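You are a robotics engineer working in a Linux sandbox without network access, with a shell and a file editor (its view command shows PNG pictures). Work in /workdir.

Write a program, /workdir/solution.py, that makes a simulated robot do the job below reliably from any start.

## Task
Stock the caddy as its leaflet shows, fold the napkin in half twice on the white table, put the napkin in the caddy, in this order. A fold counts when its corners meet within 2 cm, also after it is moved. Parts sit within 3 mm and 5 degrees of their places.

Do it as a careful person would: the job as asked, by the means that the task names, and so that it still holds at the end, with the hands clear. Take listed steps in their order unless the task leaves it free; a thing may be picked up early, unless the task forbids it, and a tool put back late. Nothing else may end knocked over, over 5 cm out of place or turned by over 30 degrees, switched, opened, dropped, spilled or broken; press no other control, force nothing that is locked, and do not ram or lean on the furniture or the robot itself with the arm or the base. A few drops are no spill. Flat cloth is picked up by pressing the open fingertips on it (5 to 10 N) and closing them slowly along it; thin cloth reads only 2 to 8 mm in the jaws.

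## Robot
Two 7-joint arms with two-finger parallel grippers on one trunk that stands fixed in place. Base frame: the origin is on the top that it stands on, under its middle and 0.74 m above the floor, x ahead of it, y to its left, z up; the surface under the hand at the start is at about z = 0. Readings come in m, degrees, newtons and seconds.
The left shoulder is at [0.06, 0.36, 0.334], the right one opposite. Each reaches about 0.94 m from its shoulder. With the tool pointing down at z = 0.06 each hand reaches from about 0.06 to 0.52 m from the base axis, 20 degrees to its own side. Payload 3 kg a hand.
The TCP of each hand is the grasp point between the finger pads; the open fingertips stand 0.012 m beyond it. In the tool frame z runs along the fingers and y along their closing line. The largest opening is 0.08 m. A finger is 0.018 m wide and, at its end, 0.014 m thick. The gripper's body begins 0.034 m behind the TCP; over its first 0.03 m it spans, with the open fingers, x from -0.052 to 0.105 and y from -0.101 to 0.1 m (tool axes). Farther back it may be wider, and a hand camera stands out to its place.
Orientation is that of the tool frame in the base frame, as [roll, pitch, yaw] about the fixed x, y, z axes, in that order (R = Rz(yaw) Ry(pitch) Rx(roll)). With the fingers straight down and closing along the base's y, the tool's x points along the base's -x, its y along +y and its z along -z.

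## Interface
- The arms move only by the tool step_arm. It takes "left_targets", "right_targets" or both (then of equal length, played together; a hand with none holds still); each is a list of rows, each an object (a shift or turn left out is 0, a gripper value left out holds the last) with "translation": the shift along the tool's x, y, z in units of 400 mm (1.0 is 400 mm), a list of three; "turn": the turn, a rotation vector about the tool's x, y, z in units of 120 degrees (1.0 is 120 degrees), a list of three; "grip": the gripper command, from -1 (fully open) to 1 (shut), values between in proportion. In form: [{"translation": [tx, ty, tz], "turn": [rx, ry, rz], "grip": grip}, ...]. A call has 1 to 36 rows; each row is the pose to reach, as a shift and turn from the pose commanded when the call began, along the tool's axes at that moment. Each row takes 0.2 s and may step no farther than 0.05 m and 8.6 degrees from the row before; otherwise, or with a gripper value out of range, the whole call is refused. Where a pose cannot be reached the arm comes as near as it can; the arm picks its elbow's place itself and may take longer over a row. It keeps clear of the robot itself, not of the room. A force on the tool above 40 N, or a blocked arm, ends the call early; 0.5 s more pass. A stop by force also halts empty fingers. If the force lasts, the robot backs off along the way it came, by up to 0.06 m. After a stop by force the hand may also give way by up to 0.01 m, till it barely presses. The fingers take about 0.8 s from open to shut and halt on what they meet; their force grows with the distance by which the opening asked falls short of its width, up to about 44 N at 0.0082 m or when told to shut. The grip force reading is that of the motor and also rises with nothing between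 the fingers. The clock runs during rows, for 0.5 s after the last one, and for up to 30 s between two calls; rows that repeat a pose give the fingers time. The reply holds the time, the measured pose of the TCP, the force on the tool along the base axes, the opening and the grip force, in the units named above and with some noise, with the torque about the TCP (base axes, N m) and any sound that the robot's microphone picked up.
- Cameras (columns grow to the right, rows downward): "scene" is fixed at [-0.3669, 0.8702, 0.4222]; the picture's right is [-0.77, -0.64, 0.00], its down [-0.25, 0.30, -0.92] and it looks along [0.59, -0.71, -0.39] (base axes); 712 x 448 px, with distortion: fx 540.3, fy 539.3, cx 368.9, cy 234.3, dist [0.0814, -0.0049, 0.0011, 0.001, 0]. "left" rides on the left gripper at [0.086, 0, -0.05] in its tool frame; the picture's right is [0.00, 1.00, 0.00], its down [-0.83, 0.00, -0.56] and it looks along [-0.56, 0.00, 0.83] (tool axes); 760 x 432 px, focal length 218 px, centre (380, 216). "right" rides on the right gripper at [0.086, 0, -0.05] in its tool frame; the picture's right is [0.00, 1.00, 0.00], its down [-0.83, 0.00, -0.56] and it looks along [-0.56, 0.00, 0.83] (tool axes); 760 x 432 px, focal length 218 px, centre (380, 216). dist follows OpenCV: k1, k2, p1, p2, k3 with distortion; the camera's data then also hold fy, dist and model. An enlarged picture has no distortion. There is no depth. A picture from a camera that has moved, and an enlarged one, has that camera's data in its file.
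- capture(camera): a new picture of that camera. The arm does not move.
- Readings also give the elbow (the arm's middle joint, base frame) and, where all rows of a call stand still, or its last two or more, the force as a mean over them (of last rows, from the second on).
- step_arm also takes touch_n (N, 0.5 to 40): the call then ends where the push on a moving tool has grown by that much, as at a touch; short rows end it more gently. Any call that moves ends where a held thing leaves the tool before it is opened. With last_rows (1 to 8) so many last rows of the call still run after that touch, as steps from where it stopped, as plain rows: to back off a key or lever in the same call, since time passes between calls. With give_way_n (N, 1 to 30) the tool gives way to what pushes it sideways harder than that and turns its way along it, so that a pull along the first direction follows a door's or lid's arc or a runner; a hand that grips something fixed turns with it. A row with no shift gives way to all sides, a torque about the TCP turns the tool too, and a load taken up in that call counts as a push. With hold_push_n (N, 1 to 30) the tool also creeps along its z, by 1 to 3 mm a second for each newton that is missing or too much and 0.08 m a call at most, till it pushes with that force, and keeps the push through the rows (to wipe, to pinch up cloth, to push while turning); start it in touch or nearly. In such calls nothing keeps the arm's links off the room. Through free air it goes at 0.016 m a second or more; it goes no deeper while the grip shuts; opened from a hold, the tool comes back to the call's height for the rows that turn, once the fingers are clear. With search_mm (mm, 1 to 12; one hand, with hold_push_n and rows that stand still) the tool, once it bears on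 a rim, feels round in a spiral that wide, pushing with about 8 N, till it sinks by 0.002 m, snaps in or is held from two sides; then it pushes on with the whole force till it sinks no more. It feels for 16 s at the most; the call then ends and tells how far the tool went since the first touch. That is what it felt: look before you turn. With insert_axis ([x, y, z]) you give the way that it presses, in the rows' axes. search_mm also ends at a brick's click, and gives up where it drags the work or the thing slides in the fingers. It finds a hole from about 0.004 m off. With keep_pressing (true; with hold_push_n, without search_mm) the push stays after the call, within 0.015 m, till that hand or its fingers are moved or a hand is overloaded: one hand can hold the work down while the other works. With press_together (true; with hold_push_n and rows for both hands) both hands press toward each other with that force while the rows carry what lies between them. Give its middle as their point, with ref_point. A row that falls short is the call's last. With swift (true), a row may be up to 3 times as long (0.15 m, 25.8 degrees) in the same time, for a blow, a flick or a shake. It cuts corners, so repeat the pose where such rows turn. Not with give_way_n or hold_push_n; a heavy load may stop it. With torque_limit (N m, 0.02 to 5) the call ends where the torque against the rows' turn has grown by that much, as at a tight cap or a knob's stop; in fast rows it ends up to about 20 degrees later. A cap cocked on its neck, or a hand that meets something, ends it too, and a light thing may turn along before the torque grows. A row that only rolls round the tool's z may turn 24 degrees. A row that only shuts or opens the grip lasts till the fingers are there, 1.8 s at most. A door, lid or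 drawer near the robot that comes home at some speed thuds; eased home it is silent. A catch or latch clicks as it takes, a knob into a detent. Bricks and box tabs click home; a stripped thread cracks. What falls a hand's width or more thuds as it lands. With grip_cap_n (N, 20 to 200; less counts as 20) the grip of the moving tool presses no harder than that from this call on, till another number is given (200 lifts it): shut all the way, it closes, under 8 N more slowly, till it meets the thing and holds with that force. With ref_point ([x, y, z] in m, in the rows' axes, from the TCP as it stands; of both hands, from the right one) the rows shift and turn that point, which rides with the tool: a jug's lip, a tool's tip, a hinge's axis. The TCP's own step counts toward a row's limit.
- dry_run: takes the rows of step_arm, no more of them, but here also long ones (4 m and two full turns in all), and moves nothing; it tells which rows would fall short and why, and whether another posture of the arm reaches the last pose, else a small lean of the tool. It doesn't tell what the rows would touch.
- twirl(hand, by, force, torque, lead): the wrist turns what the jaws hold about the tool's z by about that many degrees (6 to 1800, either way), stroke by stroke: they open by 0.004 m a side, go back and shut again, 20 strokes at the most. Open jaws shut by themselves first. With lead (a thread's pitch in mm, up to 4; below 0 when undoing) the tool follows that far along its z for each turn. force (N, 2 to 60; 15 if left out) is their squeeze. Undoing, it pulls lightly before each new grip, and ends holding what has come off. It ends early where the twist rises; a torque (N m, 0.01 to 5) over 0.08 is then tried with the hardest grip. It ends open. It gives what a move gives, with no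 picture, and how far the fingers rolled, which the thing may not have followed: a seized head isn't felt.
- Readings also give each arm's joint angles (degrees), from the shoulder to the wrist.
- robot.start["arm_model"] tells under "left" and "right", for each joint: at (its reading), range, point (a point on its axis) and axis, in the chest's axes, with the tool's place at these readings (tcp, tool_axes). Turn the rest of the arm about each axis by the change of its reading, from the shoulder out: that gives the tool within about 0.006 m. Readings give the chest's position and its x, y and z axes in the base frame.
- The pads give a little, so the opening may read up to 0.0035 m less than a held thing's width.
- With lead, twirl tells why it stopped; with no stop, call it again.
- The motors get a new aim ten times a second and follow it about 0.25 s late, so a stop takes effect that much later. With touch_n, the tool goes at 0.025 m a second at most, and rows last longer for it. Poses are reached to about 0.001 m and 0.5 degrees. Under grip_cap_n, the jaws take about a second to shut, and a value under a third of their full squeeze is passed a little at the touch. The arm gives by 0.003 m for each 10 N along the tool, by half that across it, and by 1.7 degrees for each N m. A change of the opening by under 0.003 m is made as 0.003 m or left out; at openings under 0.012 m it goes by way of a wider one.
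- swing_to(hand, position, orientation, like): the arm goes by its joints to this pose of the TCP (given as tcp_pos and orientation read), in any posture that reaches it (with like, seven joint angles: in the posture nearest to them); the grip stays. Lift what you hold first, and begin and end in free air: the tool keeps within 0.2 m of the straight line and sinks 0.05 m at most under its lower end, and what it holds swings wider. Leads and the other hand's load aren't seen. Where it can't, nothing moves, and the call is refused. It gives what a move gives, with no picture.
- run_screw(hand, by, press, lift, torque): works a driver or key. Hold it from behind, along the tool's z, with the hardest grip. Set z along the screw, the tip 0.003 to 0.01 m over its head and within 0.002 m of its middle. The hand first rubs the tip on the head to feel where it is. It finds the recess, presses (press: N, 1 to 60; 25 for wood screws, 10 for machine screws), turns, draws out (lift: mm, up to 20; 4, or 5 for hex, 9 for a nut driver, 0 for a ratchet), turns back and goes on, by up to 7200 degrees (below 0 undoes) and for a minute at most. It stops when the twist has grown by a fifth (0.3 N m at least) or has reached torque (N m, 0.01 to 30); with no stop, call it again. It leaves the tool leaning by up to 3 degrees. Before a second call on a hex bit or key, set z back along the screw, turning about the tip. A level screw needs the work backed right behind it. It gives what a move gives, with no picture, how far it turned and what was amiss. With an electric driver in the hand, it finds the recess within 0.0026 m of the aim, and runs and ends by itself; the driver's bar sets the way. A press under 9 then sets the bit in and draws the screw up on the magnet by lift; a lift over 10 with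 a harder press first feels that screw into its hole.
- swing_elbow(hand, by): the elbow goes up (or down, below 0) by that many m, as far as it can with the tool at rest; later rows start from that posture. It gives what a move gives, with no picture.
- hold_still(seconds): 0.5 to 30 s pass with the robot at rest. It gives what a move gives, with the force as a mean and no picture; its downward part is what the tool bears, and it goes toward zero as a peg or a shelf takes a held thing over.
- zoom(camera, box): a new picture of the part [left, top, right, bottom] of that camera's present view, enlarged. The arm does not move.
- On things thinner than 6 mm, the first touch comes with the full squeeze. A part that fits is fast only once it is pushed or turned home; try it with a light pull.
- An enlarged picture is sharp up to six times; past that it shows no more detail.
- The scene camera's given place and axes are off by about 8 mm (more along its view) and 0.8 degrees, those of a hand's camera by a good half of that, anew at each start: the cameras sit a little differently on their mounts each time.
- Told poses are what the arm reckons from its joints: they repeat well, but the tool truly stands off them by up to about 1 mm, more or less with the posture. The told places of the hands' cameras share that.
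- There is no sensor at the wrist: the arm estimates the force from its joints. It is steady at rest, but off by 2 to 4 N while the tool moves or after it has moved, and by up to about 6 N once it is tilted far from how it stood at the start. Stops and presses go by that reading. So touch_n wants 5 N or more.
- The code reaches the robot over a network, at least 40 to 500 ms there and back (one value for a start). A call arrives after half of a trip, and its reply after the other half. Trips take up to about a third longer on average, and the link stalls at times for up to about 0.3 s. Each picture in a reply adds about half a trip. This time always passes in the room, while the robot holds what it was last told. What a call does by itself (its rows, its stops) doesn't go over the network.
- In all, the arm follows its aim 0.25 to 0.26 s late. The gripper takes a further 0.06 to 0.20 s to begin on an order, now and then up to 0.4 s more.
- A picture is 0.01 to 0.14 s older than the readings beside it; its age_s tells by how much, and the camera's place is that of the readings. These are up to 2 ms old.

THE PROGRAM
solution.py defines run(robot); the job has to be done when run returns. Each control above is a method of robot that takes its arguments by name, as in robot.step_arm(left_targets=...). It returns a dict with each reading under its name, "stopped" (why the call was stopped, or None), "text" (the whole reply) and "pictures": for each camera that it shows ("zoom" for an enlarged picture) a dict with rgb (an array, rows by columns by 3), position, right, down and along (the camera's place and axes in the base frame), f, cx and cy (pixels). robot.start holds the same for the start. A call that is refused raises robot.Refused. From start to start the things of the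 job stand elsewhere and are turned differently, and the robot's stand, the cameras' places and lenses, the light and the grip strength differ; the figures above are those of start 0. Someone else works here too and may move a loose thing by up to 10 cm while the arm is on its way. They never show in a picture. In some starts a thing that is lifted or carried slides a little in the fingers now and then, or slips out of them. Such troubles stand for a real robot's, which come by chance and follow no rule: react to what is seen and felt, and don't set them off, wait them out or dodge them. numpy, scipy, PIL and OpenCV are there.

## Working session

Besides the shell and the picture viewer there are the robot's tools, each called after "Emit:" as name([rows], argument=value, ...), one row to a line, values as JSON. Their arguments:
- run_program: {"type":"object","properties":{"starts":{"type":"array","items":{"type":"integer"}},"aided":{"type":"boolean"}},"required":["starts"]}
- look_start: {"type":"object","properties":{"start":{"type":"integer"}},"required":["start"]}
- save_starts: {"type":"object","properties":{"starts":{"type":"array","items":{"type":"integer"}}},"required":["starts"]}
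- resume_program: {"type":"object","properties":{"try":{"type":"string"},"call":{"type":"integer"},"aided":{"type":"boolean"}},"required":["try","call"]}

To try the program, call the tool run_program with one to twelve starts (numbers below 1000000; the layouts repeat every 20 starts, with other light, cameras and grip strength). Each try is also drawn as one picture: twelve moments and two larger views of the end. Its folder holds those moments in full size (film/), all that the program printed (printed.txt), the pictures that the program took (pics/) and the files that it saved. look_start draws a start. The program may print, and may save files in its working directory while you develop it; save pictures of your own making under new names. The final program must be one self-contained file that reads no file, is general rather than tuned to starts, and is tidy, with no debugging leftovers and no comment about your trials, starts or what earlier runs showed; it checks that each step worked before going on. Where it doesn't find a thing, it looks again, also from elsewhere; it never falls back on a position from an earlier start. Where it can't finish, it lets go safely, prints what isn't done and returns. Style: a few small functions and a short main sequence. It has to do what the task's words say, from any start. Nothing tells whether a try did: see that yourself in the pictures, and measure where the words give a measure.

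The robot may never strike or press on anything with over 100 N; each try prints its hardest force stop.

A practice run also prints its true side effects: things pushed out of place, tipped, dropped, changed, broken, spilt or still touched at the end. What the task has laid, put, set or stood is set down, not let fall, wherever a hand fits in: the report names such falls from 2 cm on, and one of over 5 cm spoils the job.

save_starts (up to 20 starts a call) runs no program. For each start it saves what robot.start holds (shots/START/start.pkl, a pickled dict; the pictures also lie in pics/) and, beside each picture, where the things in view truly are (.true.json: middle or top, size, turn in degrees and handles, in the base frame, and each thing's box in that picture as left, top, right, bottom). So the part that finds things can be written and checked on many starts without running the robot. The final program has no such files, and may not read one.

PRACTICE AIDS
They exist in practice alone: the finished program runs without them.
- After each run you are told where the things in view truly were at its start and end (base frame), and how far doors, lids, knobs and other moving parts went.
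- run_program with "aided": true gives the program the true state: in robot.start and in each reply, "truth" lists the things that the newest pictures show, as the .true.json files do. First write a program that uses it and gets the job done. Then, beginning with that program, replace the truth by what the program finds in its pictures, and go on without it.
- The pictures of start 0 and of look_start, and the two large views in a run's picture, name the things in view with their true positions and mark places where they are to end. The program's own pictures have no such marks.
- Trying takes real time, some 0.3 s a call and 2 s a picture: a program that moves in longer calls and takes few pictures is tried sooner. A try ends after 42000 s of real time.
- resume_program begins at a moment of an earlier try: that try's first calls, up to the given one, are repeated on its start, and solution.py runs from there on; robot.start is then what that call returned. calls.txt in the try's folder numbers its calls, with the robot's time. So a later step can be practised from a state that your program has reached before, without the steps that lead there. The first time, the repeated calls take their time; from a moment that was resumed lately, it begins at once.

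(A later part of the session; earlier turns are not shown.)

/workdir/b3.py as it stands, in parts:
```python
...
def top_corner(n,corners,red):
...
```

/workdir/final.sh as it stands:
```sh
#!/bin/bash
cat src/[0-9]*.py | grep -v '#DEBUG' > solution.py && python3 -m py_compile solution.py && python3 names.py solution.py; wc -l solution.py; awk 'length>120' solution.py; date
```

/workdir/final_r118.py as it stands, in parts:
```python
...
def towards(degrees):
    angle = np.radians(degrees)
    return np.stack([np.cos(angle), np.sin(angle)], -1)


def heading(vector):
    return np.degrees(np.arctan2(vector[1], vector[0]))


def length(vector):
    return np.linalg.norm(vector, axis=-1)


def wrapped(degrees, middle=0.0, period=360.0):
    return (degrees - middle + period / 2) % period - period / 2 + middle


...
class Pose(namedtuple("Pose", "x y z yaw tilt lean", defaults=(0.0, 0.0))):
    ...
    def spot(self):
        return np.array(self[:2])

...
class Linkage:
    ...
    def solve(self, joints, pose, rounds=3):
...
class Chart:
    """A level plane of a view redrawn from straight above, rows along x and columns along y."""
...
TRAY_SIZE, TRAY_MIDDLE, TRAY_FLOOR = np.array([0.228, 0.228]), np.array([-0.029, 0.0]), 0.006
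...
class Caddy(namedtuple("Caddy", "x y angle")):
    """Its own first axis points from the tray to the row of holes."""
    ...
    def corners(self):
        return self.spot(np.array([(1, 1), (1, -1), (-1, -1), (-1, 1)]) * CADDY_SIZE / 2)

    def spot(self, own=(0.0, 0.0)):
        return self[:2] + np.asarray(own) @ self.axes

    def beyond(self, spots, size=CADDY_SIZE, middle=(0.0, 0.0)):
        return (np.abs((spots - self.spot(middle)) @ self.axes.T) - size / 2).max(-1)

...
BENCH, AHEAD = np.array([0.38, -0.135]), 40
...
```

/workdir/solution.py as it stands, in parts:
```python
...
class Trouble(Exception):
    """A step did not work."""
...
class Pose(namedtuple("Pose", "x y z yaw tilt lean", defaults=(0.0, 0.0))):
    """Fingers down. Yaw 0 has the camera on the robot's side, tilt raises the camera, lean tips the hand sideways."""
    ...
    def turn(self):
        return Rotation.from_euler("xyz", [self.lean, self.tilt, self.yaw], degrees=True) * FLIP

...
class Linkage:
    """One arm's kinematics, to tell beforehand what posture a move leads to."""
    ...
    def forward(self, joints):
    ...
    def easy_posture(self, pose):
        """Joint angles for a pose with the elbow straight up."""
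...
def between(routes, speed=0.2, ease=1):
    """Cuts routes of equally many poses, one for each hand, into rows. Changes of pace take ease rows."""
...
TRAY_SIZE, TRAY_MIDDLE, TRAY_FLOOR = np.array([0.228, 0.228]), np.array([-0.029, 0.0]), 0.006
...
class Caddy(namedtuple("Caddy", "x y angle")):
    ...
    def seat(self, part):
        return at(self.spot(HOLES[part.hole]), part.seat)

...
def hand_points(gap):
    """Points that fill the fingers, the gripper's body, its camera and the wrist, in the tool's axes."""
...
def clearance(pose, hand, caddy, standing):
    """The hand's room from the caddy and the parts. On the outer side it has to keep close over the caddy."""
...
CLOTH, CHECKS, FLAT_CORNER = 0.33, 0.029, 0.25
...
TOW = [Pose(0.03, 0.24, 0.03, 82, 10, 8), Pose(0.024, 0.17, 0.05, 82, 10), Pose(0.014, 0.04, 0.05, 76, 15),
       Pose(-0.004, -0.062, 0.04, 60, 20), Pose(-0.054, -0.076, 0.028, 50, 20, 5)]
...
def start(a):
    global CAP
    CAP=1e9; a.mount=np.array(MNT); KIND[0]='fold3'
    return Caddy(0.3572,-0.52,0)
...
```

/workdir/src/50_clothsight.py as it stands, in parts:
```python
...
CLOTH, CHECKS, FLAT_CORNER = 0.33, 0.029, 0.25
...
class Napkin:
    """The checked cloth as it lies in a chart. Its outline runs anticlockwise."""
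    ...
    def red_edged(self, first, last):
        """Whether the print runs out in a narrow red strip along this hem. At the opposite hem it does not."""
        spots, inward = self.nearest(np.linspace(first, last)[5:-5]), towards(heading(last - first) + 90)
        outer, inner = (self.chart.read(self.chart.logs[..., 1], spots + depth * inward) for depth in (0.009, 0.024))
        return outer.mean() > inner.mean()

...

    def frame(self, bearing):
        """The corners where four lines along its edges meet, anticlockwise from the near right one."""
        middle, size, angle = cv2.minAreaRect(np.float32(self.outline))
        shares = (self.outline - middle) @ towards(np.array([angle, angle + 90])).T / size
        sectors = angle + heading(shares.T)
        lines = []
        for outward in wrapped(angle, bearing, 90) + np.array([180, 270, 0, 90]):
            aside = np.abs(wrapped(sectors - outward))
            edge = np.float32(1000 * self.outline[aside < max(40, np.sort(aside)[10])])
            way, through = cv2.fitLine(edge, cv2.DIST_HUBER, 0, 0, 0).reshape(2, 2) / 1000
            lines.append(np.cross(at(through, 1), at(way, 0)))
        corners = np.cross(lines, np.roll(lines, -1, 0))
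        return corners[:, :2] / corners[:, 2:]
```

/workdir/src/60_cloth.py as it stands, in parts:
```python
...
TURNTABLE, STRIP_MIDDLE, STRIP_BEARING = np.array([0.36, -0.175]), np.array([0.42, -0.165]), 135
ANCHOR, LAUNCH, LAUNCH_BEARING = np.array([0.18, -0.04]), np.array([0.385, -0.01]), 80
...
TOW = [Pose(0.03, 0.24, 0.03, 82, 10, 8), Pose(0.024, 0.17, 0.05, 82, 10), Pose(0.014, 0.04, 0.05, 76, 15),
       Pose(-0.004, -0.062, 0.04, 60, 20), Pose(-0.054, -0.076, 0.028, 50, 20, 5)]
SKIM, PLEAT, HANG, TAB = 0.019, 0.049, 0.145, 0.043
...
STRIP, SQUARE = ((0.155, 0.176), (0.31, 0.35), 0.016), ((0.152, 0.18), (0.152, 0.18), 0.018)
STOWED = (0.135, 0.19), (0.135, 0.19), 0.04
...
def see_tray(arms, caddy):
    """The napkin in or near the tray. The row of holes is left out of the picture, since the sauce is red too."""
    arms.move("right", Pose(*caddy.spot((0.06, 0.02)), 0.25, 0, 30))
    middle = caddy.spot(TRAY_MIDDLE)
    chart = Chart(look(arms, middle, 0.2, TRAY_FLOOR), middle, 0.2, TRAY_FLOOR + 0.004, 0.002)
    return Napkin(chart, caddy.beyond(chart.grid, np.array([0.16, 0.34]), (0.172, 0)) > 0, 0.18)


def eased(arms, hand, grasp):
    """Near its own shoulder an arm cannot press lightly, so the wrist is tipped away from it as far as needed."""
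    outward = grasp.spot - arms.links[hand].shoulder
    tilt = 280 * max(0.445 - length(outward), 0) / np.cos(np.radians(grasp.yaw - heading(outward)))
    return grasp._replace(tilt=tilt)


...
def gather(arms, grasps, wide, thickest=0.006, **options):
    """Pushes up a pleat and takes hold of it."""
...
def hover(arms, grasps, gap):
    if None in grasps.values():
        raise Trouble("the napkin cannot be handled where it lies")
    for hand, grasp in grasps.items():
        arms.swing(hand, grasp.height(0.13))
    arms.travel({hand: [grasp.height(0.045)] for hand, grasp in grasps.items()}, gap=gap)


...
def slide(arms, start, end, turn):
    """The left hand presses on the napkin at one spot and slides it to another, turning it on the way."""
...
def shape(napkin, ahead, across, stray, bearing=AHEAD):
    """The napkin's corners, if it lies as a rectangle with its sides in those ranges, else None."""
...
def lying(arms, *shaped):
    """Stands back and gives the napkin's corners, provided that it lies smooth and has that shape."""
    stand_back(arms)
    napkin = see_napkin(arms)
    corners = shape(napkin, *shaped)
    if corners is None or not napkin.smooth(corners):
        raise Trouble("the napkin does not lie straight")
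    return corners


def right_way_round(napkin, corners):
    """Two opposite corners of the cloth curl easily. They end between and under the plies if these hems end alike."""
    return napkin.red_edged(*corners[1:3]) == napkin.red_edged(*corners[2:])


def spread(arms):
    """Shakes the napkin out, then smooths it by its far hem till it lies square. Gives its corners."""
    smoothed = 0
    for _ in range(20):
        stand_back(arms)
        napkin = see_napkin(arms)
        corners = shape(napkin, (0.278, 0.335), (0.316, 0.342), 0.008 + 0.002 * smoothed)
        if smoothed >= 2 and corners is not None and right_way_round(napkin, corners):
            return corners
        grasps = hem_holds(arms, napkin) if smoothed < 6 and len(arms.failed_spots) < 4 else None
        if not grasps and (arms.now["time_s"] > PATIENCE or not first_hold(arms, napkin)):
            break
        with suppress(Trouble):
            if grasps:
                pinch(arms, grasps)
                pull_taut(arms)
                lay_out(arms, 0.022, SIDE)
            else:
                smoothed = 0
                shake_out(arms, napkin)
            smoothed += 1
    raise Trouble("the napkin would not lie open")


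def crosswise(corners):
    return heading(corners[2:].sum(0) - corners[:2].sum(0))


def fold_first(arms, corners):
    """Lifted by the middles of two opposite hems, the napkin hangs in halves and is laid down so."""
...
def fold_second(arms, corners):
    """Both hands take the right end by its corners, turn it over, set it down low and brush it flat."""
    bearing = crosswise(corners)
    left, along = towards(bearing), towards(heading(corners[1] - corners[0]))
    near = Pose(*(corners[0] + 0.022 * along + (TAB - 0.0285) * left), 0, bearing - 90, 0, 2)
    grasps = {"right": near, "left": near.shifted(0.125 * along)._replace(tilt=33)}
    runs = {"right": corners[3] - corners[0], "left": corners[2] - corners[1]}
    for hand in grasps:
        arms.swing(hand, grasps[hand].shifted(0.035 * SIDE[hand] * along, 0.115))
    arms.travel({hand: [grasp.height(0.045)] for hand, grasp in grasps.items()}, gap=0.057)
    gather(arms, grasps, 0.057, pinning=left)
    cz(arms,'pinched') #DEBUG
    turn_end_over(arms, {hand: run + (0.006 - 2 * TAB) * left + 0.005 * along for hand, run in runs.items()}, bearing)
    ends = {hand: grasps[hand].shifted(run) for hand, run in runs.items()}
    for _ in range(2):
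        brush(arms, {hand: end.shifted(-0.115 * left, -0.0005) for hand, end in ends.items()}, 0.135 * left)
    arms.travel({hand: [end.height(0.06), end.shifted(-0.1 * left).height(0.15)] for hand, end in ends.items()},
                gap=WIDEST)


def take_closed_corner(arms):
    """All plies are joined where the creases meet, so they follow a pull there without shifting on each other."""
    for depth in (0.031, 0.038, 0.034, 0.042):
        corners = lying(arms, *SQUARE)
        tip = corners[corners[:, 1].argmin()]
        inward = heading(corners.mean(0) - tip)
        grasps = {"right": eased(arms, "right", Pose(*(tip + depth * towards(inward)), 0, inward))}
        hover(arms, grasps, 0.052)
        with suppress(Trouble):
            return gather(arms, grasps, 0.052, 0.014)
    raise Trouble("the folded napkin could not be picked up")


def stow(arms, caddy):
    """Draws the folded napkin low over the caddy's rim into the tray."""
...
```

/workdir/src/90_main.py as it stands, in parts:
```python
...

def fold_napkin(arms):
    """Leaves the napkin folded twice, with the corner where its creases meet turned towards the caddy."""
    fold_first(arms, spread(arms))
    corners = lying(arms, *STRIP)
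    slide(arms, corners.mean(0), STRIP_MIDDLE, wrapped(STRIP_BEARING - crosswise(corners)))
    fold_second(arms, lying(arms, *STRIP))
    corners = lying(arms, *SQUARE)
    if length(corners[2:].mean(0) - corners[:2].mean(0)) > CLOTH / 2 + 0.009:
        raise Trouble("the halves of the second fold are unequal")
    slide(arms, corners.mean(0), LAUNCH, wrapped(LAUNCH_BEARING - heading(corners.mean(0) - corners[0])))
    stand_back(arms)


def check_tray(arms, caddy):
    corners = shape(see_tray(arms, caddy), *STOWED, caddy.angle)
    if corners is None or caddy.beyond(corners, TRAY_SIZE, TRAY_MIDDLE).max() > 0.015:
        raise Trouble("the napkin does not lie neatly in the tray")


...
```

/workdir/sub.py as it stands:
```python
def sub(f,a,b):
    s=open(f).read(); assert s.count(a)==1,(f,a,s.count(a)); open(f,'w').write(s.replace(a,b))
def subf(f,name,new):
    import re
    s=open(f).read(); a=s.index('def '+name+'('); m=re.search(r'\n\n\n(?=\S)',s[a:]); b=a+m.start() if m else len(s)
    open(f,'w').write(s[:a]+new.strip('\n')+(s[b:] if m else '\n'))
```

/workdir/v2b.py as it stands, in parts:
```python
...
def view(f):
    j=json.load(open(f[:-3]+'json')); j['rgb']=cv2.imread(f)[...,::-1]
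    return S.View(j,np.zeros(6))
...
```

```bash
cd /workdir && cat src/10_motion.py | sed -n 1,238p
```

```text
"""Stocks the table caddy as its leaflet shows, folds the napkin in half twice and lays it in the caddy."""
from collections import namedtuple
from contextlib import suppress
from functools import cached_property
from itertools import product

import cv2
import numpy as np
from scipy import ndimage
from scipy.optimize import least_squares
from scipy.spatial.distance import cdist
from scipy.spatial.transform import Rotation

SIDE = {"left": 1, "right": -1}
UP = np.array([0.0, 0.0, 1.0])
WIDEST = 0.08
FLIP = Rotation.from_euler("y", 180, degrees=True)


class Trouble(Exception):
    """A step did not work."""


def at(spot, z):
    return np.array([spot[0], spot[1], z], float)


def towards(degrees):
    angle = np.radians(degrees)
    return np.stack([np.cos(angle), np.sin(angle)], -1)


def heading(vector):
    return np.degrees(np.arctan2(vector[1], vector[0]))


def length(vector):
    return np.linalg.norm(vector, axis=-1)


def wrapped(degrees, middle=0.0, period=360.0):
    return (degrees - middle + period / 2) % period - period / 2 + middle


# ---------------------------------------------------------------- arms

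class Pose(namedtuple("Pose", "x y z yaw tilt lean", defaults=(0.0, 0.0))):
    """Fingers down. Yaw 0 has the camera on the robot's side, tilt raises the camera, lean tips the hand sideways."""

    @classmethod
    def of(cls, place, turn):
        return cls(*place, *(turn * FLIP).as_euler("xyz", degrees=True)[::-1])

    @property
    def place(self):
        return np.array(self[:3])

    @property
    def spot(self):
        return np.array(self[:2])

    @property
    def turn(self):
        return Rotation.from_euler("xyz", [self.lean, self.tilt, self.yaw], degrees=True) * FLIP

    def height(self, z):
        return self._replace(z=z)

    def shifted(self, across=(0.0, 0.0), up=0.0):
        return self._replace(x=self.x + across[0], y=self.y + across[1], z=self.z + up)

    def leaning(self, bearing, angle):
        """The same place, with the wrist tipped by that angle towards the bearing."""
        tipping = Rotation.from_rotvec(at(angle * towards(bearing + 90), 0), degrees=True)
        return Pose.of(self.place, tipping * self.turn)


class Linkage:
    """One arm's kinematics, to tell beforehand what posture a move leads to."""

    def __init__(self, hand, start):
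        self.side = SIDE[hand]
        self.model = {key: np.array(value) for key, value in start["arm_model"][hand].items()}
        self.chest = np.array(start["chest position"]), np.array(start["chest axes"]).T
        self.shoulder = (self.chest[0] + self.chest[1] @ self.model["point"][0])[:2]

    def forward(self, joints):
        model, (shift, turn), axes, points = self.model, self.chest, [], []
        spins = Rotation.from_rotvec(model["axis"] * (joints - model["at"])[:, None], degrees=True).as_matrix()
        for axis, point, spin in zip(model["axis"], model["point"], spins):
            axes.append(turn @ axis)
            points.append(turn @ point + shift)
            shift, turn = shift + turn @ (point - spin @ point), turn @ spin
        return turn @ model["tcp"] + shift, turn @ model["tool_axes"].T, np.array(axes), np.array(points)

    def solve(self, joints, pose, rounds=3):
        joints, place, turn = np.array(joints, float), pose.place, pose.turn.as_matrix()
        for _ in range(rounds):
            tcp, tool, axes, points = self.forward(joints)
            miss = np.r_[place - tcp, Rotation.from_matrix(turn @ tool.T).as_rotvec()]
            slope = np.vstack([np.cross(axes, tcp - points).T, axes.T])
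            step = np.degrees(slope.T @ np.linalg.solve(slope @ slope.T + 1e-5 * np.eye(6), miss))
            joints += step / max(1.0, np.abs(step).max() / 20)
        return joints

    def middle_yaw(self, spot):
        return heading(spot - self.shoulder) + self.side * self.model["range"][6].mean()

    def unwound(self, pose):
        """The same pose with its yaw counted the way round that the wrist can turn."""
        return pose._replace(yaw=wrapped(pose.yaw, self.middle_yaw(pose.spot)))

    def easy_posture(self, pose):
        """Joint angles for a pose with the elbow straight up."""
        pose, bearing = self.unwound(pose), heading(pose.spot - self.shoulder)
        joints = np.array([-self.side * bearing, 10, 0, 120, 0, 50, self.side * (pose.yaw - bearing)])
        for _ in range(4):
            joints[0], joints[2] = joints[0] + joints[2] / 2, joints[2] / 2
            joints = self.solve(joints, pose, 5)
        return joints

    def follows(self, joints, poses, spare=-6.0):
        """Whether the arm gets through the poses with its joints off their ends and its elbow tucked in."""
        low, high = self.model["range"].T
        for pose in poses:
            joints = self.solve(joints, pose)
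            tcp, _, _, points = self.forward(joints)
            if (length(tcp - pose.place) > 0.003 or min(*(joints - low), *(high - joints)) < spare
                    or self.side * (points[3][1] - self.shoulder[1]) > 0.17):
                return False
        return True


def between(routes, speed=0.2, ease=1):
    """Cuts routes of equally many poses, one for each hand, into rows. Changes of pace take ease rows."""
    routes = np.array(routes, float).swapaxes(0, 1)
    rows = [routes[0]] * (ease - 1)
    for first, last in zip(routes, routes[1:]):
        step = last - first
        turn = np.hypot(np.abs(step[:, 3]) + np.abs(step[:, 5]), step[:, 4])
        count = int(max(length(step[:, :3]).max() / (0.2 * speed), turn.max() / 7.5)) + 1
        rows += [first + step * (row + 1) / count for row in range(count)]
    rows += [routes[-1]] * (ease - 1)
    rows = [np.mean(rows[row:row + ease], 0) for row in range(len(rows) - ease + 1)]
    return [[Pose(*pose) for pose in track] for track in np.swapaxes(rows, 0, 1)]


class Arms:
    """The robot's controls in base coordinates, with its newest readings."""

    def __init__(self, robot):
        self.robot = robot
        self.now = dict(robot.start)
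        self.links = {hand: Linkage(hand, robot.start) for hand in SIDE}
        self.mount = np.zeros(6)
        self.failed_spots = []
        self.clicks = 0

    def call(self, name, **arguments):
        try:
            reply = getattr(self.robot, name)(**arguments)
        except self.robot.Refused as refusal:
            raise Trouble(f"{name} was refused: {refusal}") from None
        self.now.update(reply)
        self.clicks += "snap" in reply["text"]
        return reply

    def pose(self, hand):
        turn = Rotation.from_euler("xyz", self.now[hand + "_orientation"], degrees=True)
        return self.links[hand].unwound(Pose.of(self.now[hand + "_tcp_pos"], turn))

    def gap(self, hand):
        return self.now[hand + "_finger_gap"]

    def rows(self, hand, poses, gaps):
        here = self.pose(hand)
        back = here.turn.inv()
        rows = [{"translation": (back.apply(pose.place - here.place) / 0.4).tolist(),
                 "turn": ((back * pose.turn).as_rotvec(degrees=True) / 120).tolist()} for pose in poses]
        for row, gap in zip(rows, gaps):
            row["grip"] = float(np.clip(1 - 2 * gap / WIDEST, -1, 1))
        return rows

    def prepare(self, hand, track):
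        """Makes sure that the arm can follow the track, if need be by raising an elbow that has drifted aside."""
        if not self.links[hand].follows(self.now[hand + "_joint angles"], track):
            self.call("swing_elbow", hand=hand, by=0.1)
            print('   elbow',hand,np.round(self.now[hand + "_joint angles"]).astype(int).tolist()) #DEBUG
            if not self.links[hand].follows(self.now[hand + "_joint angles"], track):
                raise Trouble(f"the {hand} arm cannot make a move safely")

    def travel(self, routes, speed=0.2, ease=1, gap=None, **options):
        """Takes the hands together through their poses on straight lines."""
        if not routes:
            return None
        lines = [[self.pose(hand), *map(self.links[hand].unwound, route)] for hand, route in routes.items()]
        tracks = dict(zip(routes, between(lines, speed, ease)))
        for hand, track in tracks.items():
            self.prepare(hand, track)
        for first in range(0, len(track), 36):
            reply = self.call("step_arm", **options, **{
                hand + "_targets": self.rows(hand, track[first:first + 36], [] if gap is None else [gap])
                for hand, track in tracks.items()})
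            if "out of reach" in reply["text"] or reply["stopped"] and "touch_n" not in options:
                raise Trouble(f"a move ended early: {reply['stopped'] or 'out of reach'}")
            if reply["stopped"]:
                break
        return reply

    def move(self, hand, *route, **options):
        return self.travel({hand: route}, **options)

    def settle(self, hand, *route, **options):
        """A move that takes out what the arm falls short by at its end."""
        if len(route) > 1 or length(self.pose(hand).place - route[0].place) > 0.002:
            self.move(hand, *route, **options)
        for _ in range(2):
            if length(self.pose(hand).spot - route[-1].spot) > 0.0004:
                self.move(hand, route[-1])

    def swing(self, hand, pose):
        """Goes through free air by the joints, which also brings the elbow back up, or else on a straight line."""
        try:
            self.call("swing_to", hand=hand, position=pose.place.tolist(),
                      orientation=pose.turn.as_euler("xyz", degrees=True).tolist(),
                      like=self.links[hand].easy_posture(pose).tolist())
        except Trouble:
            self.move(hand, pose)
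        if length(self.pose(hand).place - pose.place) > 0.01:
            raise Trouble(f"the {hand} arm did not get where it was sent")

    def grip(self, hands, gaps, shifts=0.0, rises=0.0, leans=0.0, **options):
        """Works the jaws, a row for each gap, with a small move of the hand to go with each."""
        moves = np.zeros((len(gaps), 6))
        moves[:, :2], moves[:, 2], moves[:, 5] = shifts, rises, leans
        return self.call("step_arm", **options, **{
            hand + "_targets": self.rows(hand, [Pose(*pose) for pose in self.pose(hand) + moves], gaps)
            for hand in hands})
```

```bash
cd /workdir && cat src/20_sight.py; cat gaps.py; cat build.sh; cat exp/e27.py; cat exp/cl.py | head -60
```

```text
# ---------------------------------------------------------------- sight

EYE = np.array([0.086, 0.0, -0.05])
EYE_AXES = np.array([[0.0, 1.0, 0.0], [-0.827, 0.0, -0.562], [-0.562, 0.0, 0.827]])
FOCAL, FRAME = 218, np.array([760, 432])


class View:
    """A hand camera's picture. The mount is the camera's shift and turn from its told pose, in its own axes."""

    def __init__(self, picture, mount):
        self.rgb = np.asarray(picture["rgb"], np.float32)
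        self.white = np.median(self.rgb[self.rgb[..., 2] >= np.percentile(self.rgb[..., 2], 85)], 0)
        self.told = np.array(picture["position"]), np.array([picture[key] for key in ("right", "down", "along")])
        self.focal, self.centre = picture["f"], np.array([picture["cx"], picture["cy"]])
        self.remount(mount)

    def remount(self, mount):
        place, axes = self.told
        self.place = place + mount[:3] @ axes
        self.axes = Rotation.from_rotvec(mount[3:]).as_matrix() @ axes

    def pixels(self, points):
        seen = (points - self.place) @ self.axes.T
        return seen[..., :2] / np.maximum(seen[..., 2:], 1e-3) * self.focal + self.centre

    def spots(self, pixels, z):
        """Where the rays through these pixels meet a level plane."""
        rays = (pixels - self.centre) / self.focal @ self.axes[:2] + self.axes[2]
        return self.place[:2] + rays[..., :2] * ((z - self.place[2]) / rays[..., 2])[..., None]


class Chart:
    """A level plane of a view redrawn from straight above, rows along x and columns along y."""

    def __init__(self, view, middle, reach, z, step=0.001):
        self.origin, self.step = np.asarray(middle) - reach, step
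        count = int(2 * reach / step) + 1
        self.grid = self.origin + step * np.dstack(np.indices((count, count)))
        pixels = view.pixels(np.dstack([self.grid, np.full((count, count), z)]))
        self.rgb = cv2.remap(view.rgb, pixels.astype(np.float32), None, cv2.INTER_LINEAR)
        self.logs = np.log((cv2.GaussianBlur(self.rgb, (0, 0), 1) + 6) / (view.white + 6))

    @property
    def shades(self):
        """Red over green, green over blue and brightness, as logarithms that are zero for white."""
        return np.dstack([-np.diff(self.logs), self.logs[..., 1]])

    def outline(self, mask):
        contours, _ = cv2.findContours(mask.astype(np.uint8), cv2.RETR_EXTERNAL, cv2.CHAIN_APPROX_NONE)
        return self.origin + self.step * max(contours, key=cv2.contourArea)[:, 0, ::-1]

    def read(self, layer, spots):
        cells = np.clip(np.round((spots - self.origin) / self.step).astype(int), 0, len(layer) - 1)
        return layer[cells[..., 0], cells[..., 1]]


def disc(radius):
    return cv2.getStructuringElement(cv2.MORPH_ELLIPSE, (2 * radius + 1,) * 2)


def opened(mask, radius):
    return cv2.morphologyEx(mask.astype(np.uint8), cv2.MORPH_OPEN, disc(radius))


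def closed(mask, radius):
    return cv2.morphologyEx(mask.astype(np.uint8), cv2.MORPH_CLOSE, disc(radius))


def look(arms, middle, reach, z):
    """The right hand's picture of a level disc, enlarged as far as that allows."""
    pose = arms.pose("right")
    rim = np.array([at(middle + reach * way, z) for way in towards(np.arange(0, 360, 15))])
    seen = (pose.turn.inv().apply(rim - pose.place) - EYE) @ EYE_AXES.T
    pixels = np.clip(seen[:, :2] / np.maximum(seen[:, 2:], 0.01) * FOCAL + FRAME / 2, 0, FRAME).round()
    reply = arms.call("zoom", camera="right", box=[int(edge) for edge in (*pixels.min(0), *pixels.max(0))])
    return View(reply["pictures"]["zoom"], arms.mount)
import numpy as np, itertools
D={114:[[0.378,-0.432,0.012],[0.375,-0.422,0.016],[0.374,-0.422,0.01],[0.371,-0.42,0.008]],
115:[[0.39,-0.461,0.021],[0.378,-0.446,0.022],[0.405,-0.447,0.017],[0.376,-0.432,0.012]],
116:[[0.376,-0.429,0.016],[0.376,-0.424,0.018],[0.375,-0.42,0.008],[0.375,-0.423,0.007]],
117:[[0.368,-0.436,0.019],[0.362,-0.432,0.01],[0.376,-0.428,0.012],[0.373,-0.431,0.01]],
118:[[0.374,-0.44,0.023],[0.374,-0.426,0.007],[0.377,-0.425,0.008],[0.372,-0.438,0.025]],
119:[[0.384,-0.439,0.013],[0.385,-0.431,0.015],[0.385,-0.431,0.007],[0.383,-0.432,0.007]],
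120:[[0.392,-0.447,0.02],[0.393,-0.441,0.012],[0.399,-0.439,0.01],[0.399,-0.438,0.007]],
121:[[0.373,-0.437,0.02],[0.371,-0.424,0.012],[0.378,-0.424,0.013],[0.377,-0.425,0.012]],
122:[[0.393,-0.468,0.018],[0.395,-0.457,0.007],[0.397,-0.455,0.008],[0.386,-0.449,0.007]],
123:[[0.37,-0.439,0.018],[0.37,-0.429,0.018],[0.377,-0.428,0.009],[0.376,-0.428,0.009]],
124:[[0.379,-0.416,0.008],[0.363,-0.419,0.01],[0.365,-0.431,0.02],[0.378,-0.418,0.007]],
125:[[0.377,-0.432,0.016],[0.374,-0.427,0.017],[0.376,-0.426,0.011],[0.374,-0.427,0.01]]}
for k,c in D.items():
    c=np.array(c)
    print(k,'3D %.1f'%(1e3*max(np.linalg.norm(a-b) for a,b in itertools.combinations(c,2))),'xy %.1f'%(1e3*max(np.linalg.norm((a-b)[:2]) for a,b in itertools.combinations(c,2))), 'pairs3D', [round(1e3*np.linalg.norm(c[i]-c[j])) for i,j in [(0,1),(1,2),(2,3),(3,0),(0,2),(1,3)]])
#!/bin/bash
cat src/[0-9]*.py exp/dev.py "$@" > solution.py && python3 -m py_compile solution.py && date
def main(a):
    global CAP
    CAP=1400
    _run(a.robot)
def tag(name,before,after=None):
    f=globals()[name]
    def g(a,*x,**k):
        old=KIND[0]; KIND[0]=before or old
        try: r=f(a,*x,**k)
        except Trouble: KIND[0]='retry' if before!='survey' else old; raise
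        KIND[0]=after or old
        if name=='stock_caddy': print('MOUNT',a.mount.round(5).tolist(),a.now['time_s'])
        if name=='check_tray': print('TIME',a.now['time_s'])
        return r
    globals()[name]=g
tag('stock_caddy','survey','spread'); tag('spread','spread','spread'); tag('fold_first',None,'fold1'); tag('fold_second',None,'fold2'); tag('survey','survey'); tag('stow','fold3','tray'); tag('check_tray','tray'); tag('bring_back','fetch')
_see=see_napkin
def see_napkin(a):
    n=_see(a); print("   A%.2f"%(n.area/CLOTH**2),a.now['time_s'])
    if KIND[0]!='spread': report(a,KIND[0])
    return n
_tray=see_tray
def see_tray(a,c):
    n=_tray(a,c); report(a,'TRAY'); return n

def P(*v): return np.array(v,float)
def vu(p): return np.round(1000*(np.array(p)[...,:2]-BENCH)@BENCH_AXES.T).astype(int).tolist()
def nap(a,tag=''):
    t=truth(a,'napkin')
    if t:
        c=np.array(t[0]['own_corners'])
        print('   T',tag,vu(c),'z',np.round(c[:,2]*1000).astype(int),'open',t[0]['lies_open'],'top',t[0]['top_z'])
        return c
def gaps(c,tag=''):
    if c is not None: print('   GAPS',tag,{f'{i}{j}':int(1000*length(c[i]-c[j])) for i,j in combinations(range(4),2) if length(c[i]-c[j])<0.12})
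_look=look
KIND=['survey']
def look(a,*x):
    v=_look(a,*x); note(a,KIND[0])
    if KIND[0]!='survey': nap(a,KIND[0])
    return v
def shot(a,tag,cam='right',box=None):
    a.call('zoom',camera=cam,box=box) if box else a.call('capture',camera=cam)
    note(a,tag); return nap(a,tag)
def corners(a):
    t=truth(a,'napkin'); return np.array(t[0]['own_corners']) if t else None
def draglay(a,h,d,drop,run,z1=0.02):
    p=a.pose(h)
    return [p.height(drop+0.03).shifted(-0.02*d),p.height(drop+0.03).shifted((run-drop-0.05)*d),p.height(drop-0.02).shifted((run-drop+0.02)*d),p.height(0.035).shifted((run-0.025)*d),p.height(z1).shifted(run*d)]
def begin(a):
    s=which(a); a.mount=np.array(MOUNTS[s]); a.swing('left',ASIDE['left']); return s

def cz(a,tag):
    t=truth(a,'napkin')
    if t: c=np.array(t[0]['own_corners']); print('  ',tag,str(vu(c)).replace(', ',','),np.round(1000*c[:,2]).astype(int),t[0]['top_z'])
def report(a,tag):
    cz(a,tag); gaps(corners(a),tag)
```

```bash
cd /workdir && cat > ed1.py <<'EOF'
from sub import *
f='src/50_clothsight.py'
sub(f,'''    def frame(self, bearing):''','''    def top_corner(self, corners, red):
        """Where its checks put the free corner of the top ply, and the ways that the two hems there face.
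        Each hem runs along the middle of a stripe, a red one or a white one."""
        outward = heading(corners[2] - corners[0])
        middle = corners[2] - 0.068 * towards(outward)
        near = length(self.spots - middle) < 0.04
        spots, shade = self.spots[near] - middle, -self.shade[near] if red else self.shade[near]
        weights = np.exp(-(length(spots) / 0.03) ** 2)
        shade = weights * (shade - np.average(shade, weights=weights))
        normals, reaches = [], []
        for side in (-45, 45):
            ways = towards(outward + side + np.arange(-20, 21))
            waves = shade @ np.exp(2j * np.pi / CHECKS * spots @ ways.T)
            best = np.abs(waves).argmax()
            stripe = np.angle(waves[best]) / (2 * np.pi) * CHECKS
            normals.append(ways[best])
            reaches.append(wrapped(stripe, (corners[2] - middle) @ ways[best] - 0.006, CHECKS))
        return middle + np.linalg.solve(normals, reaches), np.array(normals)

    def frame(self, bearing):''')
EOF
python3 ed1.py && cat > b4.py <<'EOF'
import pickle,types
from v2b import *
S2=types.ModuleType('S2'); exec(''.join(l for f in sorted(glob.glob('src/[0-9]*.py')) for l in open(f) if '#DEBUG' not in l),S2.__dict__)
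globals().update({k:v for k,v in S2.__dict__.items() if not k.startswith('__')})
ds=pickle.load(open('ds.pkl','rb')); caddy=Caddy(0.3572,-0.52,0)
def tray(f):
    middle = caddy.spot(TRAY_MIDDLE)
    chart = Chart(view(f), middle, 0.2, TRAY_FLOOR + 0.004, 0.002)
    return Napkin(chart, caddy.beyond(chart.grid, np.array([0.16, 0.34]), (0.172, 0)) > 0, 0.18)
def bench_(f): return Napkin(Chart(view(f), BENCH, 0.3, 0.002))
def mx(c,k=3): return 1e3*cdist(c[:,:k],c[:,:k]).max()
def meas(n,q,red):
    T,N=n.top_corner(q,red); b=(n.outline-T)@N.T; e=b[b.min(1)>-0.025].max(0,initial=0)
    return f'ext {np.round(1e3*e).astype(int)!s:8} {1e3*length(e):4.1f} top {1e3*(T-q[1])@N[1]:.0f} {1e3*(T-q[3])@N[0]:.0f}'
if __name__=='__main__':
  for d in ds[1:]:
    n=bench_(d['flat'][0]); q=n.frame(AHEAD); red=not n.red_edged(*q[1:3])
    s=d['name'].ljust(13)+f' red {int(red)}'
    for kind in ('pre','tray'):
        f,c=d[kind]; n=tray(f) if kind=='tray' else bench_(f); q=n.frame(0 if kind=='tray' else AHEAD)
        s+=f' | {kind} '+meas(n,q,red)+(f' TRUE {mx(c):.0f} xy {mx(c,2):.0f}' if c is not None else '')
    print(s)
EOF
python3 b4.py
```

```text
109_start79   red 0 | pre ext [0 0]     0.0 top 167 169 TRUE 14 xy 9 | tray ext [0 4]     3.8 top 160 173 TRUE 15 xy 12
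109_start80   red 0 | pre ext [6 0]     6.4 top 171 163 TRUE 15 xy 7 | tray ext [ 6 32]  32.7 top 137 167 TRUE 17 xy 10
109_start82   red 1 | pre ext [0 2]     2.1 top 165 171 TRUE 13 xy 13 | tray ext [0 9]     9.2 top 159 162 TRUE 18 xy 18
109_start83   red 0 | pre ext [2 3]     3.9 top 171 168 TRUE 14 xy 6 | tray ext [4 6]     7.4 top 165 169 TRUE 14 xy 9
109_start84   red 1 | pre ext [0 1]     1.3 top 167 174 TRUE 17 xy 13 | tray ext [0 0]     0.3 top 159 164 TRUE 16 xy 12
109_start86   red 1 | pre ext [0 7]     6.6 top 163 171 TRUE 21 xy 14 | tray ext [3 7]     7.7 top 159 162 TRUE 18 xy 16
109_start88   red 1 | pre ext [0 4]     3.9 top 167 169 TRUE 18 xy 14 | tray ext [4 3]     5.1 top 161 158 TRUE 16 xy 13
112_start101  red 1 | pre ext [2 1]     2.0 top 166 177 TRUE 20 xy 12 | tray ext [0 0]     0.0 top 166 174 TRUE 18 xy 10
112_start91   red 1 | pre ext [ 9 12]  15.2 top 151 163 TRUE 137 xy 136 | tray ext [19 18]  26.6 top 161 145 TRUE 137 xy 134
112_start92   red 1 | pre ext [4 3]     4.9 top 170 165 TRUE 12 xy 9 | tray ext [0 7]     6.9 top 158 163 TRUE 11 xy 8
112_start93   red 1 | pre ext [1 3]     3.0 top 167 174 TRUE 13 xy 11 | tray ext [1 3]     3.2 top 158 161 TRUE 12 xy 10
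112_start94   red 0 | pre ext [0 2]     2.2 top 167 173 TRUE 19 xy 12 | tray ext [0 0]     0.0 top 176 169 TRUE 18 xy 7
112_start95   red 0 | pre ext [2 1]     2.4 top 170 164 TRUE 13 xy 7 | tray ext [0 5]     4.9 top 161 166 TRUE 14 xy 12
112_start96   red 0 | pre ext [2 3]     4.0 top 174 169 TRUE 15 xy 11 | tray ext [5 7]     8.7 top 164 167 TRUE 18 xy 15
112_start99   red 1 | pre ext [ 1 26]  25.7 top 150 173 TRUE 25 xy 24 | tray ext [0 0]     0.2 top 173 163 TRUE 31 xy 27
116_start102  red 0 | pre ext [0 1]     1.0 top 166 170 TRUE 12 xy 8 | tray ext [2 5]     4.9 top 163 168 TRUE 14 xy 9
116_start103  red 1 | pre ext [3 4]     5.4 top 166 173 TRUE 14 xy 6 | tray ext [1 6]     6.4 top 160 168 TRUE 18 xy 13
116_start104  red 1 | pre ext [2 6]     6.0 top 168 172 TRUE 14 xy 6 | tray ext [0 3]     3.2 top 159 166 TRUE 15 xy 9
116_start105  red 1 | pre ext [2 1]     1.9 top 168 171 TRUE 14 xy 10 | tray ext [4 3]     4.7 top 162 161 TRUE 19 xy 16
116_start106  red 1 | pre ext [0 0]     0.0 top 178 169 TRUE 29 xy 29 | tray ext [0 1]     1.3 top 175 158 TRUE 27 xy 27
116_start108  red 1 | pre ext [2 2]     3.1 top 169 173 TRUE 15 xy 8 | tray ext [0 5]     4.5 top 157 170 TRUE 16 xy 10
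116_start110  red 1 | pre ext [1 7]     7.6 top 163 170 TRUE 16 xy 10 | tray ext [0 8]     7.5 top 157 167 TRUE 11 xy 9
116_start111  red 0 | pre ext [0 3]     3.4 top 167 166 TRUE 16 xy 14 | tray ext [10 11]  14.9 top 160 164 TRUE 20 xy 20
116_start112  red 1 | pre ext [ 3 13]  13.3 top 164 166 TRUE 14 xy 10 | tray ext [3 9]     9.4 top 157 168 TRUE 13 xy 11
116_start113  red 1 | pre ext [5 8]     9.1 top 165 169 TRUE 16 xy 11 | tray ext [4 7]     8.1 top 156 158 TRUE 16 xy 15
118_start114  red 1 | pre ext [ 0 10]   9.6 top 164 180 | tray ext [0 8]     7.7 top 157 175 TRUE 14 xy 14
118_start115  red 1 | pre ext [12 13]  17.6 top 157 162 | tray ext [6 0]     6.0 top 181 165 TRUE 33 xy 33
118_start116  red 1 | pre ext [0 5]     4.6 top 165 174 | tray ext [0 5]     4.7 top 156 166 TRUE 12 xy 9
118_start117  red 1 | pre ext [3 5]     5.8 top 167 170 | tray ext [6 3]     6.7 top 159 160 TRUE 15 xy 15
118_start118  red 1 | pre ext [0 4]     4.1 top 170 173 | tray ext [0 2]     1.7 top 158 164 TRUE 22 xy 15
118_start119  red 1 | pre ext [ 3 12]  12.1 top 165 178 | tray ext [0 5]     5.4 top 163 172 TRUE 10 xy 8
118_start120  red 1 | pre ext [5 5]     7.0 top 171 168 | tray ext [4 2]     4.0 top 161 161 TRUE 17 xy 11
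118_start121  red 1 | pre ext [0 2]     2.1 top 168 174 | tray ext [5 5]     6.8 top 159 159 TRUE 16 xy 14
118_start122  red 1 | pre ext [1 6]     6.0 top 165 175 | tray ext [ 2 13]  13.2 top 146 167 TRUE 23 xy 20
118_start123  red 1 | pre ext [4 4]     5.4 top 164 156 | tray ext [0 2]     2.3 top 154 157 TRUE 16 xy 13
118_start124  red 0 | pre ext [0 2]     1.8 top 173 170 | tray ext [15 10]  18.2 top 165 160 TRUE 24 xy 21
118_start125  red 1 | pre ext [1 7]     7.5 top 162 170 | tray ext [0 4]     3.9 top 159 165 TRUE 8 xy 6
```

```bash
cd /workdir && cat src/30_parts.py; grep -n "def clearance" -A22 src/40_stock.py; grep -n "def hand_points" -A14 src/40_stock.py
```

```text
# ---------------------------------------------------------------- the caddy and its parts

CADDY_SIZE, CADDY_TOP = np.array([0.304, 0.24]), 0.022
TRAY_SIZE, TRAY_MIDDLE, TRAY_FLOOR = np.array([0.228, 0.228]), np.array([-0.029, 0.0]), 0.006
HOLES = np.array([(0.12, 0.0864), (0.12, 0.0288), (0.12, -0.0288), (0.12, -0.0864)])

# A mark is what a thing is known by: level circles at a height above its foot, and the shade at their centre.
Mark = namedtuple("Mark", "height radii shade")
HOLE_MARKS = [Mark(0.016, (radius, radius + 0.0016), None) for radius in (0.0182, 0.0182, 0.0202, 0.0232)]
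WHITE, GREY, BLACK = (0, 0, -0.4), (0.22, 0.5, -1.6), (0.15, 0.15, -2.2)
RED, AMBER, YELLOW = (1.08, 0.7, -1.8), (0.61, 1.45, -1.8), (0.29, 1.6, -0.9)

# In the leaflet's order. The seat is the height of the foot once the part is in its place.
Part = namedtuple("Part", "name radius height grip_height grip_width hole seat mark")
PARTS = [
    Part("salt shaker", 0.0175, 0.068, 0.046, 0.035, 0, TRAY_FLOOR, Mark(0.068, (0.0115, 0.0132), WHITE)),
    Part("pepper shaker", 0.0175, 0.068, 0.046, 0.035, 1, TRAY_FLOOR, Mark(0.068, (0.0115, 0.0132), GREY)),
    Part("sauce bottle", 0.0195, 0.115, 0.106, 0.017, 2, TRAY_FLOOR, Mark(0.115, (0.007, 0.0085), RED)),
    Part("honey pot", 0.0225, 0.05, 0.048, 0.045, 3, TRAY_FLOOR, Mark(0.05, (0.0185, 0.0227), AMBER)),
    Part("honey pot lid", 0.0225, 0.029, 0.028, 0.016, 3, 0.05, Mark(0.01, (0.0227,), YELLOW)),
    Part("salt cap", 0.017, 0.015, 0.016, 0.034, 0, 0.064, Mark(0.0135, (0.017,), WHITE)),
    Part("pepper cap", 0.017, 0.015, 0.016, 0.034, 1, 0.064, Mark(0.0135, (0.017,), WHITE)),
    Part("sauce cap", 0.012, 0.018, 0.016, 0.024, 2, 0.106, Mark(0.018, (0.0115,), BLACK)),
]
CAPS, FAINTEST = PARTS[-3:], 0.11


class Caddy(namedtuple("Caddy", "x y angle")):
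    """Its own first axis points from the tray to the row of holes."""

    @property
    def axes(self):
        return towards(np.array([self.angle, self.angle + 90]))

    @property
    def corners(self):
        return self.spot(np.array([(1, 1), (1, -1), (-1, -1), (-1, 1)]) * CADDY_SIZE / 2)

    def spot(self, own=(0.0, 0.0)):
        return self[:2] + np.asarray(own) @ self.axes

    def beyond(self, spots, size=CADDY_SIZE, middle=(0.0, 0.0)):
        return (np.abs((spots - self.spot(middle)) @ self.axes.T) - size / 2).max(-1)

    def seat(self, part):
        return at(self.spot(HOLES[part.hole]), part.seat)

    def uppermost(self, hole, loose):
        """The mark and the foot of whatever shows on top at a hole."""
        stack = [(part.mark, self.seat(part)) for part in PARTS if part.hole == hole and part not in loose]
        return stack[-1] if stack else (HOLE_MARKS[hole], at(self.spot(HOLES[hole]), TRAY_FLOOR))
27:def clearance(pose, hand, caddy, standing):
28-    """The hand's room from the caddy and the parts. On the outer side it has to keep close over the caddy."""
29-    points = pose.place + pose.turn.apply(hand)
30-    spots, heights = points[:, :2], points[:, 2]
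31-    frame = np.max([caddy.beyond(spots), -caddy.beyond(spots, TRAY_SIZE, TRAY_MIDDLE), heights - CADDY_TOP], 0)
32-    room = [frame.min(), spots[:, 1].min() - caddy.corners[:, 1].min() + 0.045]
33-    for part, foot in standing.items():
34-        away, over = length(spots - foot[:2]), heights - foot[2]
35-        if length(pose.spot - foot[:2]) > 0.01:
36-            room += [np.maximum(away - part.radius, over - 0.65 * part.height).min(),
37-                     np.maximum(away - max(part.mark.radii) - 0.002, over - part.height).min()]
38-    return min(room)
39-
40-
41-def socket_depth(part):
42-    return (CADDY_TOP if part.seat == TRAY_FLOOR else TRAY_FLOOR + PARTS[part.hole].height) - part.seat
43-
44-
45-def way_to(pick, put):
46-    """From above the place, and turning only once it is off the row, to where the hand looks at the part."""
47-    way = pick.spot - put.spot
48-    lookout = pick.shifted(-0.15 * bool(pick.tilt) * way).height(max(pick.z + 0.06, 0.13))
49-    return [put.height(OVER_PARTS), put.shifted(way / 2).height(OVER_PARTS), lookout]
13:def hand_points(gap):
14-    """Points that fill the fingers, the gripper's body, its camera and the wrist, in the tool's axes."""
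15-    boxes = [((-0.009, 0.009), (gap / 2, gap / 2 + 0.014), (-0.01, 0.012)),
16-             ((-0.01, 0.01), (gap / 2, gap / 2 + 0.03), (-0.034, -0.015)),
17-             ((-0.03, 0.03), (0, 0.101), (-0.1, -0.034)),
18-             ((-0.055, -0.03), (0, 0.016), (-0.08, -0.045)),
19-             ((0.075, 0.11), (0, 0.016), (-0.08, -0.045)),
20-             ((0.03, 0.11), (0, 0.016), (-0.1, -0.07)),
21-             ((-0.05, 0.05), (0, 0.05), (-0.28, -0.27))]
22-    half = np.array([point for box in boxes
23-                     for point in product(*(np.linspace(*span, int(np.ptp(span) / 0.012) + 2) for span in box))])
24-    return np.vstack([half, half * (1, -1, 1)])
25-
26-
27-def clearance(pose, hand, caddy, standing):
```

```bash
cd /workdir && cat > ed2.py <<'EOF'
from sub import *
f='src/60_cloth.py'
sub(f,'Pose(-0.054, -0.076, 0.028, 50, 20, 5)]','Pose(-0.06, -0.076, 0.028, 50, 20, 5)]')
sub(f,'''"""Stands back and gives the napkin's corners, provided that it lies smooth and has that shape."""''',
'''"""Stands back and gives the napkin and its corners, provided that it lies smooth and has that shape."""''')
sub(f,'''        raise Trouble("the napkin does not lie straight")
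    return corners
''','''        raise Trouble("the napkin does not lie straight")
    return napkin, corners


def check_plies(napkin, corners, red, most):
    """The top ply of the twice folded napkin must neither fall short of the lower ones nor reach far past them."""
    top, normals = napkin.top_corner(corners, red)
    beyond = (napkin.outline - top) @ normals.T
    short = length(beyond[beyond.min(1) > -0.025].max(0, initial=0))
    print('   plies %.1f %.1f'%(1e3*short,1e3*(top - corners[1]) @ normals[1])) #DEBUG
    if short > most or (top - corners[1]) @ normals[1] > CLOTH / 2 + 0.011:
        raise Trouble("the napkin's corners do not meet")
''')
sub(f,'''till it lies square. Gives its corners."""''','''till it lies square. Gives it and its corners."""''')
sub(f,'''right_way_round(napkin, corners):
            return corners''','''right_way_round(napkin, corners):
            return napkin, corners''')
sub(f,'run + (0.006 - 2 * TAB) * left + 0.005 * along','run + (0.008 - 2 * TAB) * left + 0.007 * along')
subf(f,'take_closed_corner','''
def take_closed_corner(arms):
    """All plies are joined where the creases meet, so they follow a pull there without shifting on each other.
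    The nearer the pinch is to the tip, the less it wrinkles them."""
    for depth, wide in ((0.015, 0.04), (0.019, 0.043), (0.024, 0.047), (0.031, 0.052)):
        _, corners = lying(arms, *SQUARE)
        tip = corners[corners[:, 1].argmin()]
        inward = heading(corners.mean(0) - tip)
        grasps = {"right": eased(arms, "right", Pose(*(tip + depth * towards(inward)), 0, inward))}
        hover(arms, grasps, wide)
        with suppress(Trouble):
            return gather(arms, grasps, wide, 0.014)
    raise Trouble("the folded napkin could not be picked up")
''')
f='src/90_main.py'
subf(f,'fold_napkin','''
def fold_napkin(arms):
    """Leaves the napkin folded twice, with the corner where its creases meet turned towards the caddy.
    Tells whether the hems of its top ply are red."""
    napkin, corners = spread(arms)
    red = not napkin.red_edged(*corners[1:3])
    fold_first(arms, corners)
    _, corners = lying(arms, *STRIP)
    slide(arms, corners.mean(0), STRIP_MIDDLE, wrapped(STRIP_BEARING - crosswise(corners)))
    fold_second(arms, lying(arms, *STRIP)[1])
    _, corners = lying(arms, *SQUARE)
    slide(arms, corners.mean(0), LAUNCH, wrapped(LAUNCH_BEARING - heading(corners.mean(0) - corners[0])))
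    check_plies(*lying(arms, *SQUARE), red, 0.0155)
    return red
''')
subf(f,'check_tray','''
def check_tray(arms, caddy, red):
    napkin = see_tray(arms, caddy)
    corners = shape(napkin, *STOWED, caddy.angle)
    if corners is None or caddy.beyond(corners, TRAY_SIZE, TRAY_MIDDLE).max() > 0.015:
        raise Trouble("the napkin does not lie neatly in the tray")
    check_plies(napkin, corners, red, 0.0125)
''')
sub(f,'''            fold_napkin(arms)
''','''            red = fold_napkin(arms)
''')
sub(f,'check_tray(arms, caddy)\n            return','check_tray(arms, caddy, red)\n            return')
EOF
python3 ed2.py && ./final.sh && python3 - <<'EOF'
import solution as S, numpy as np
c=S.Caddy(0.3572,-0.52,0); st={p:c.seat(p) for p in S.PARTS}
for x in (-0.054,-0.06,-0.066):
    p=S.Pose(*c.spot(S.TRAY_MIDDLE+(x,-0.076)),0.028,50,20,5)
    for g in (0.01,0.04):
        pts=p.place+p.turn.apply(S.hand_points(g)); low=pts[pts[:,2]<0.03]
        print(x,g,round(S.clearance(p,S.hand_points(g),c,st),4),pts[:,:2].min(0).round(3),low.min(0).round(3))
EOF
```

```text
1449 solution.py
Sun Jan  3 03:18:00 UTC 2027
-0.054 0.01 0.0074 [ 0.191 -0.678] [ 0.251 -0.618  0.012]
-0.054 0.04 0.0065 [ 0.191 -0.678] [ 0.24  -0.627  0.011]
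-0.06 0.01 0.0074 [ 0.185 -0.678] [ 0.245 -0.618  0.012]
-0.06 0.04 0.0065 [ 0.185 -0.678] [ 0.234 -0.627  0.011]
-0.066 0.01 0.0074 [ 0.179 -0.678] [ 0.239 -0.618  0.012]
-0.066 0.04 0.0065 [ 0.179 -0.678] [ 0.228 -0.627  0.011]
```

```bash
cd /workdir && ls shots | head -3; python3 - <<'EOF'
import solution as S, numpy as np, pickle, glob
for f in sorted(glob.glob('shots/*/start.pkl'))[:6]:
    st=pickle.load(open(f,'rb')); L=S.Linkage('right',st); c=S.Caddy(0.3572,-0.52,0)
    for x in (-0.054,-0.06):
        tow=S.TOW[:-1]+[S.TOW[-1]._replace(x=x)]
        route=[S.Pose(*c.spot(S.TRAY_MIDDLE+p.spot),p.z,p.yaw,*p[4:]) for p in tow]
        g=S.Pose(0.37,-0.11,0.02,80); j=L.easy_posture(g)
        for p in S.between([[g]+route],0.07)[0]: j=L.solve(j,p)
        lo,hi=L.model['range'].T
        print(f,x,np.round(j),np.round(np.minimum(j-lo,hi-j).min(),1),np.round(L.forward(j)[3][3],3))
EOF
cp -r src src_bak_r123; cp solution.py final_r123.py
```

```text
0
1
10
shots/0/start.pkl -0.054 [  3.  19. -44. 162. -37.  11. -52.] 11.8 [ 0.222 -0.41   0.613]
shots/0/start.pkl -0.06 [  3.  19. -46. 163. -39.  10. -52.] 11.1 [ 0.221 -0.41   0.614]
shots/1/start.pkl -0.054 [  3.  19. -44. 162. -38.  11. -52.] 11.8 [ 0.222 -0.41   0.613]
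shots/1/start.pkl -0.06 [  3.  19. -46. 163. -39.  10. -52.] 11.1 [ 0.221 -0.41   0.614]
shots/10/start.pkl -0.054 [  3.  19. -44. 162. -37.  11. -53.] 11.8 [ 0.222 -0.41   0.613]
shots/10/start.pkl -0.06 [  3.  19. -46. 163. -39.  10. -52.] 11.1 [ 0.221 -0.41   0.614]
shots/11/start.pkl -0.054 [  3.  19. -44. 162. -38.  11. -52.] 11.8 [ 0.221 -0.41   0.613]
shots/11/start.pkl -0.06 [  3.  19. -46. 163. -39.  11. -52.] 11.1 [ 0.221 -0.41   0.614]
shots/12/start.pkl -0.054 [  3.  19. -44. 162. -38.  11. -52.] 11.8 [ 0.222 -0.41   0.613]
shots/12/start.pkl -0.06 [  3.  19. -46. 163. -39.  10. -52.] 11.1 [ 0.221 -0.41   0.614]
shots/13/start.pkl -0.054 [  3.  19. -44. 162. -38.  11. -52.] 11.8 [ 0.222 -0.41   0.613]
shots/13/start.pkl -0.06 [  3.  19. -46. 163. -39.  10. -52.] 11.1 [ 0.221 -0.41   0.614]
```

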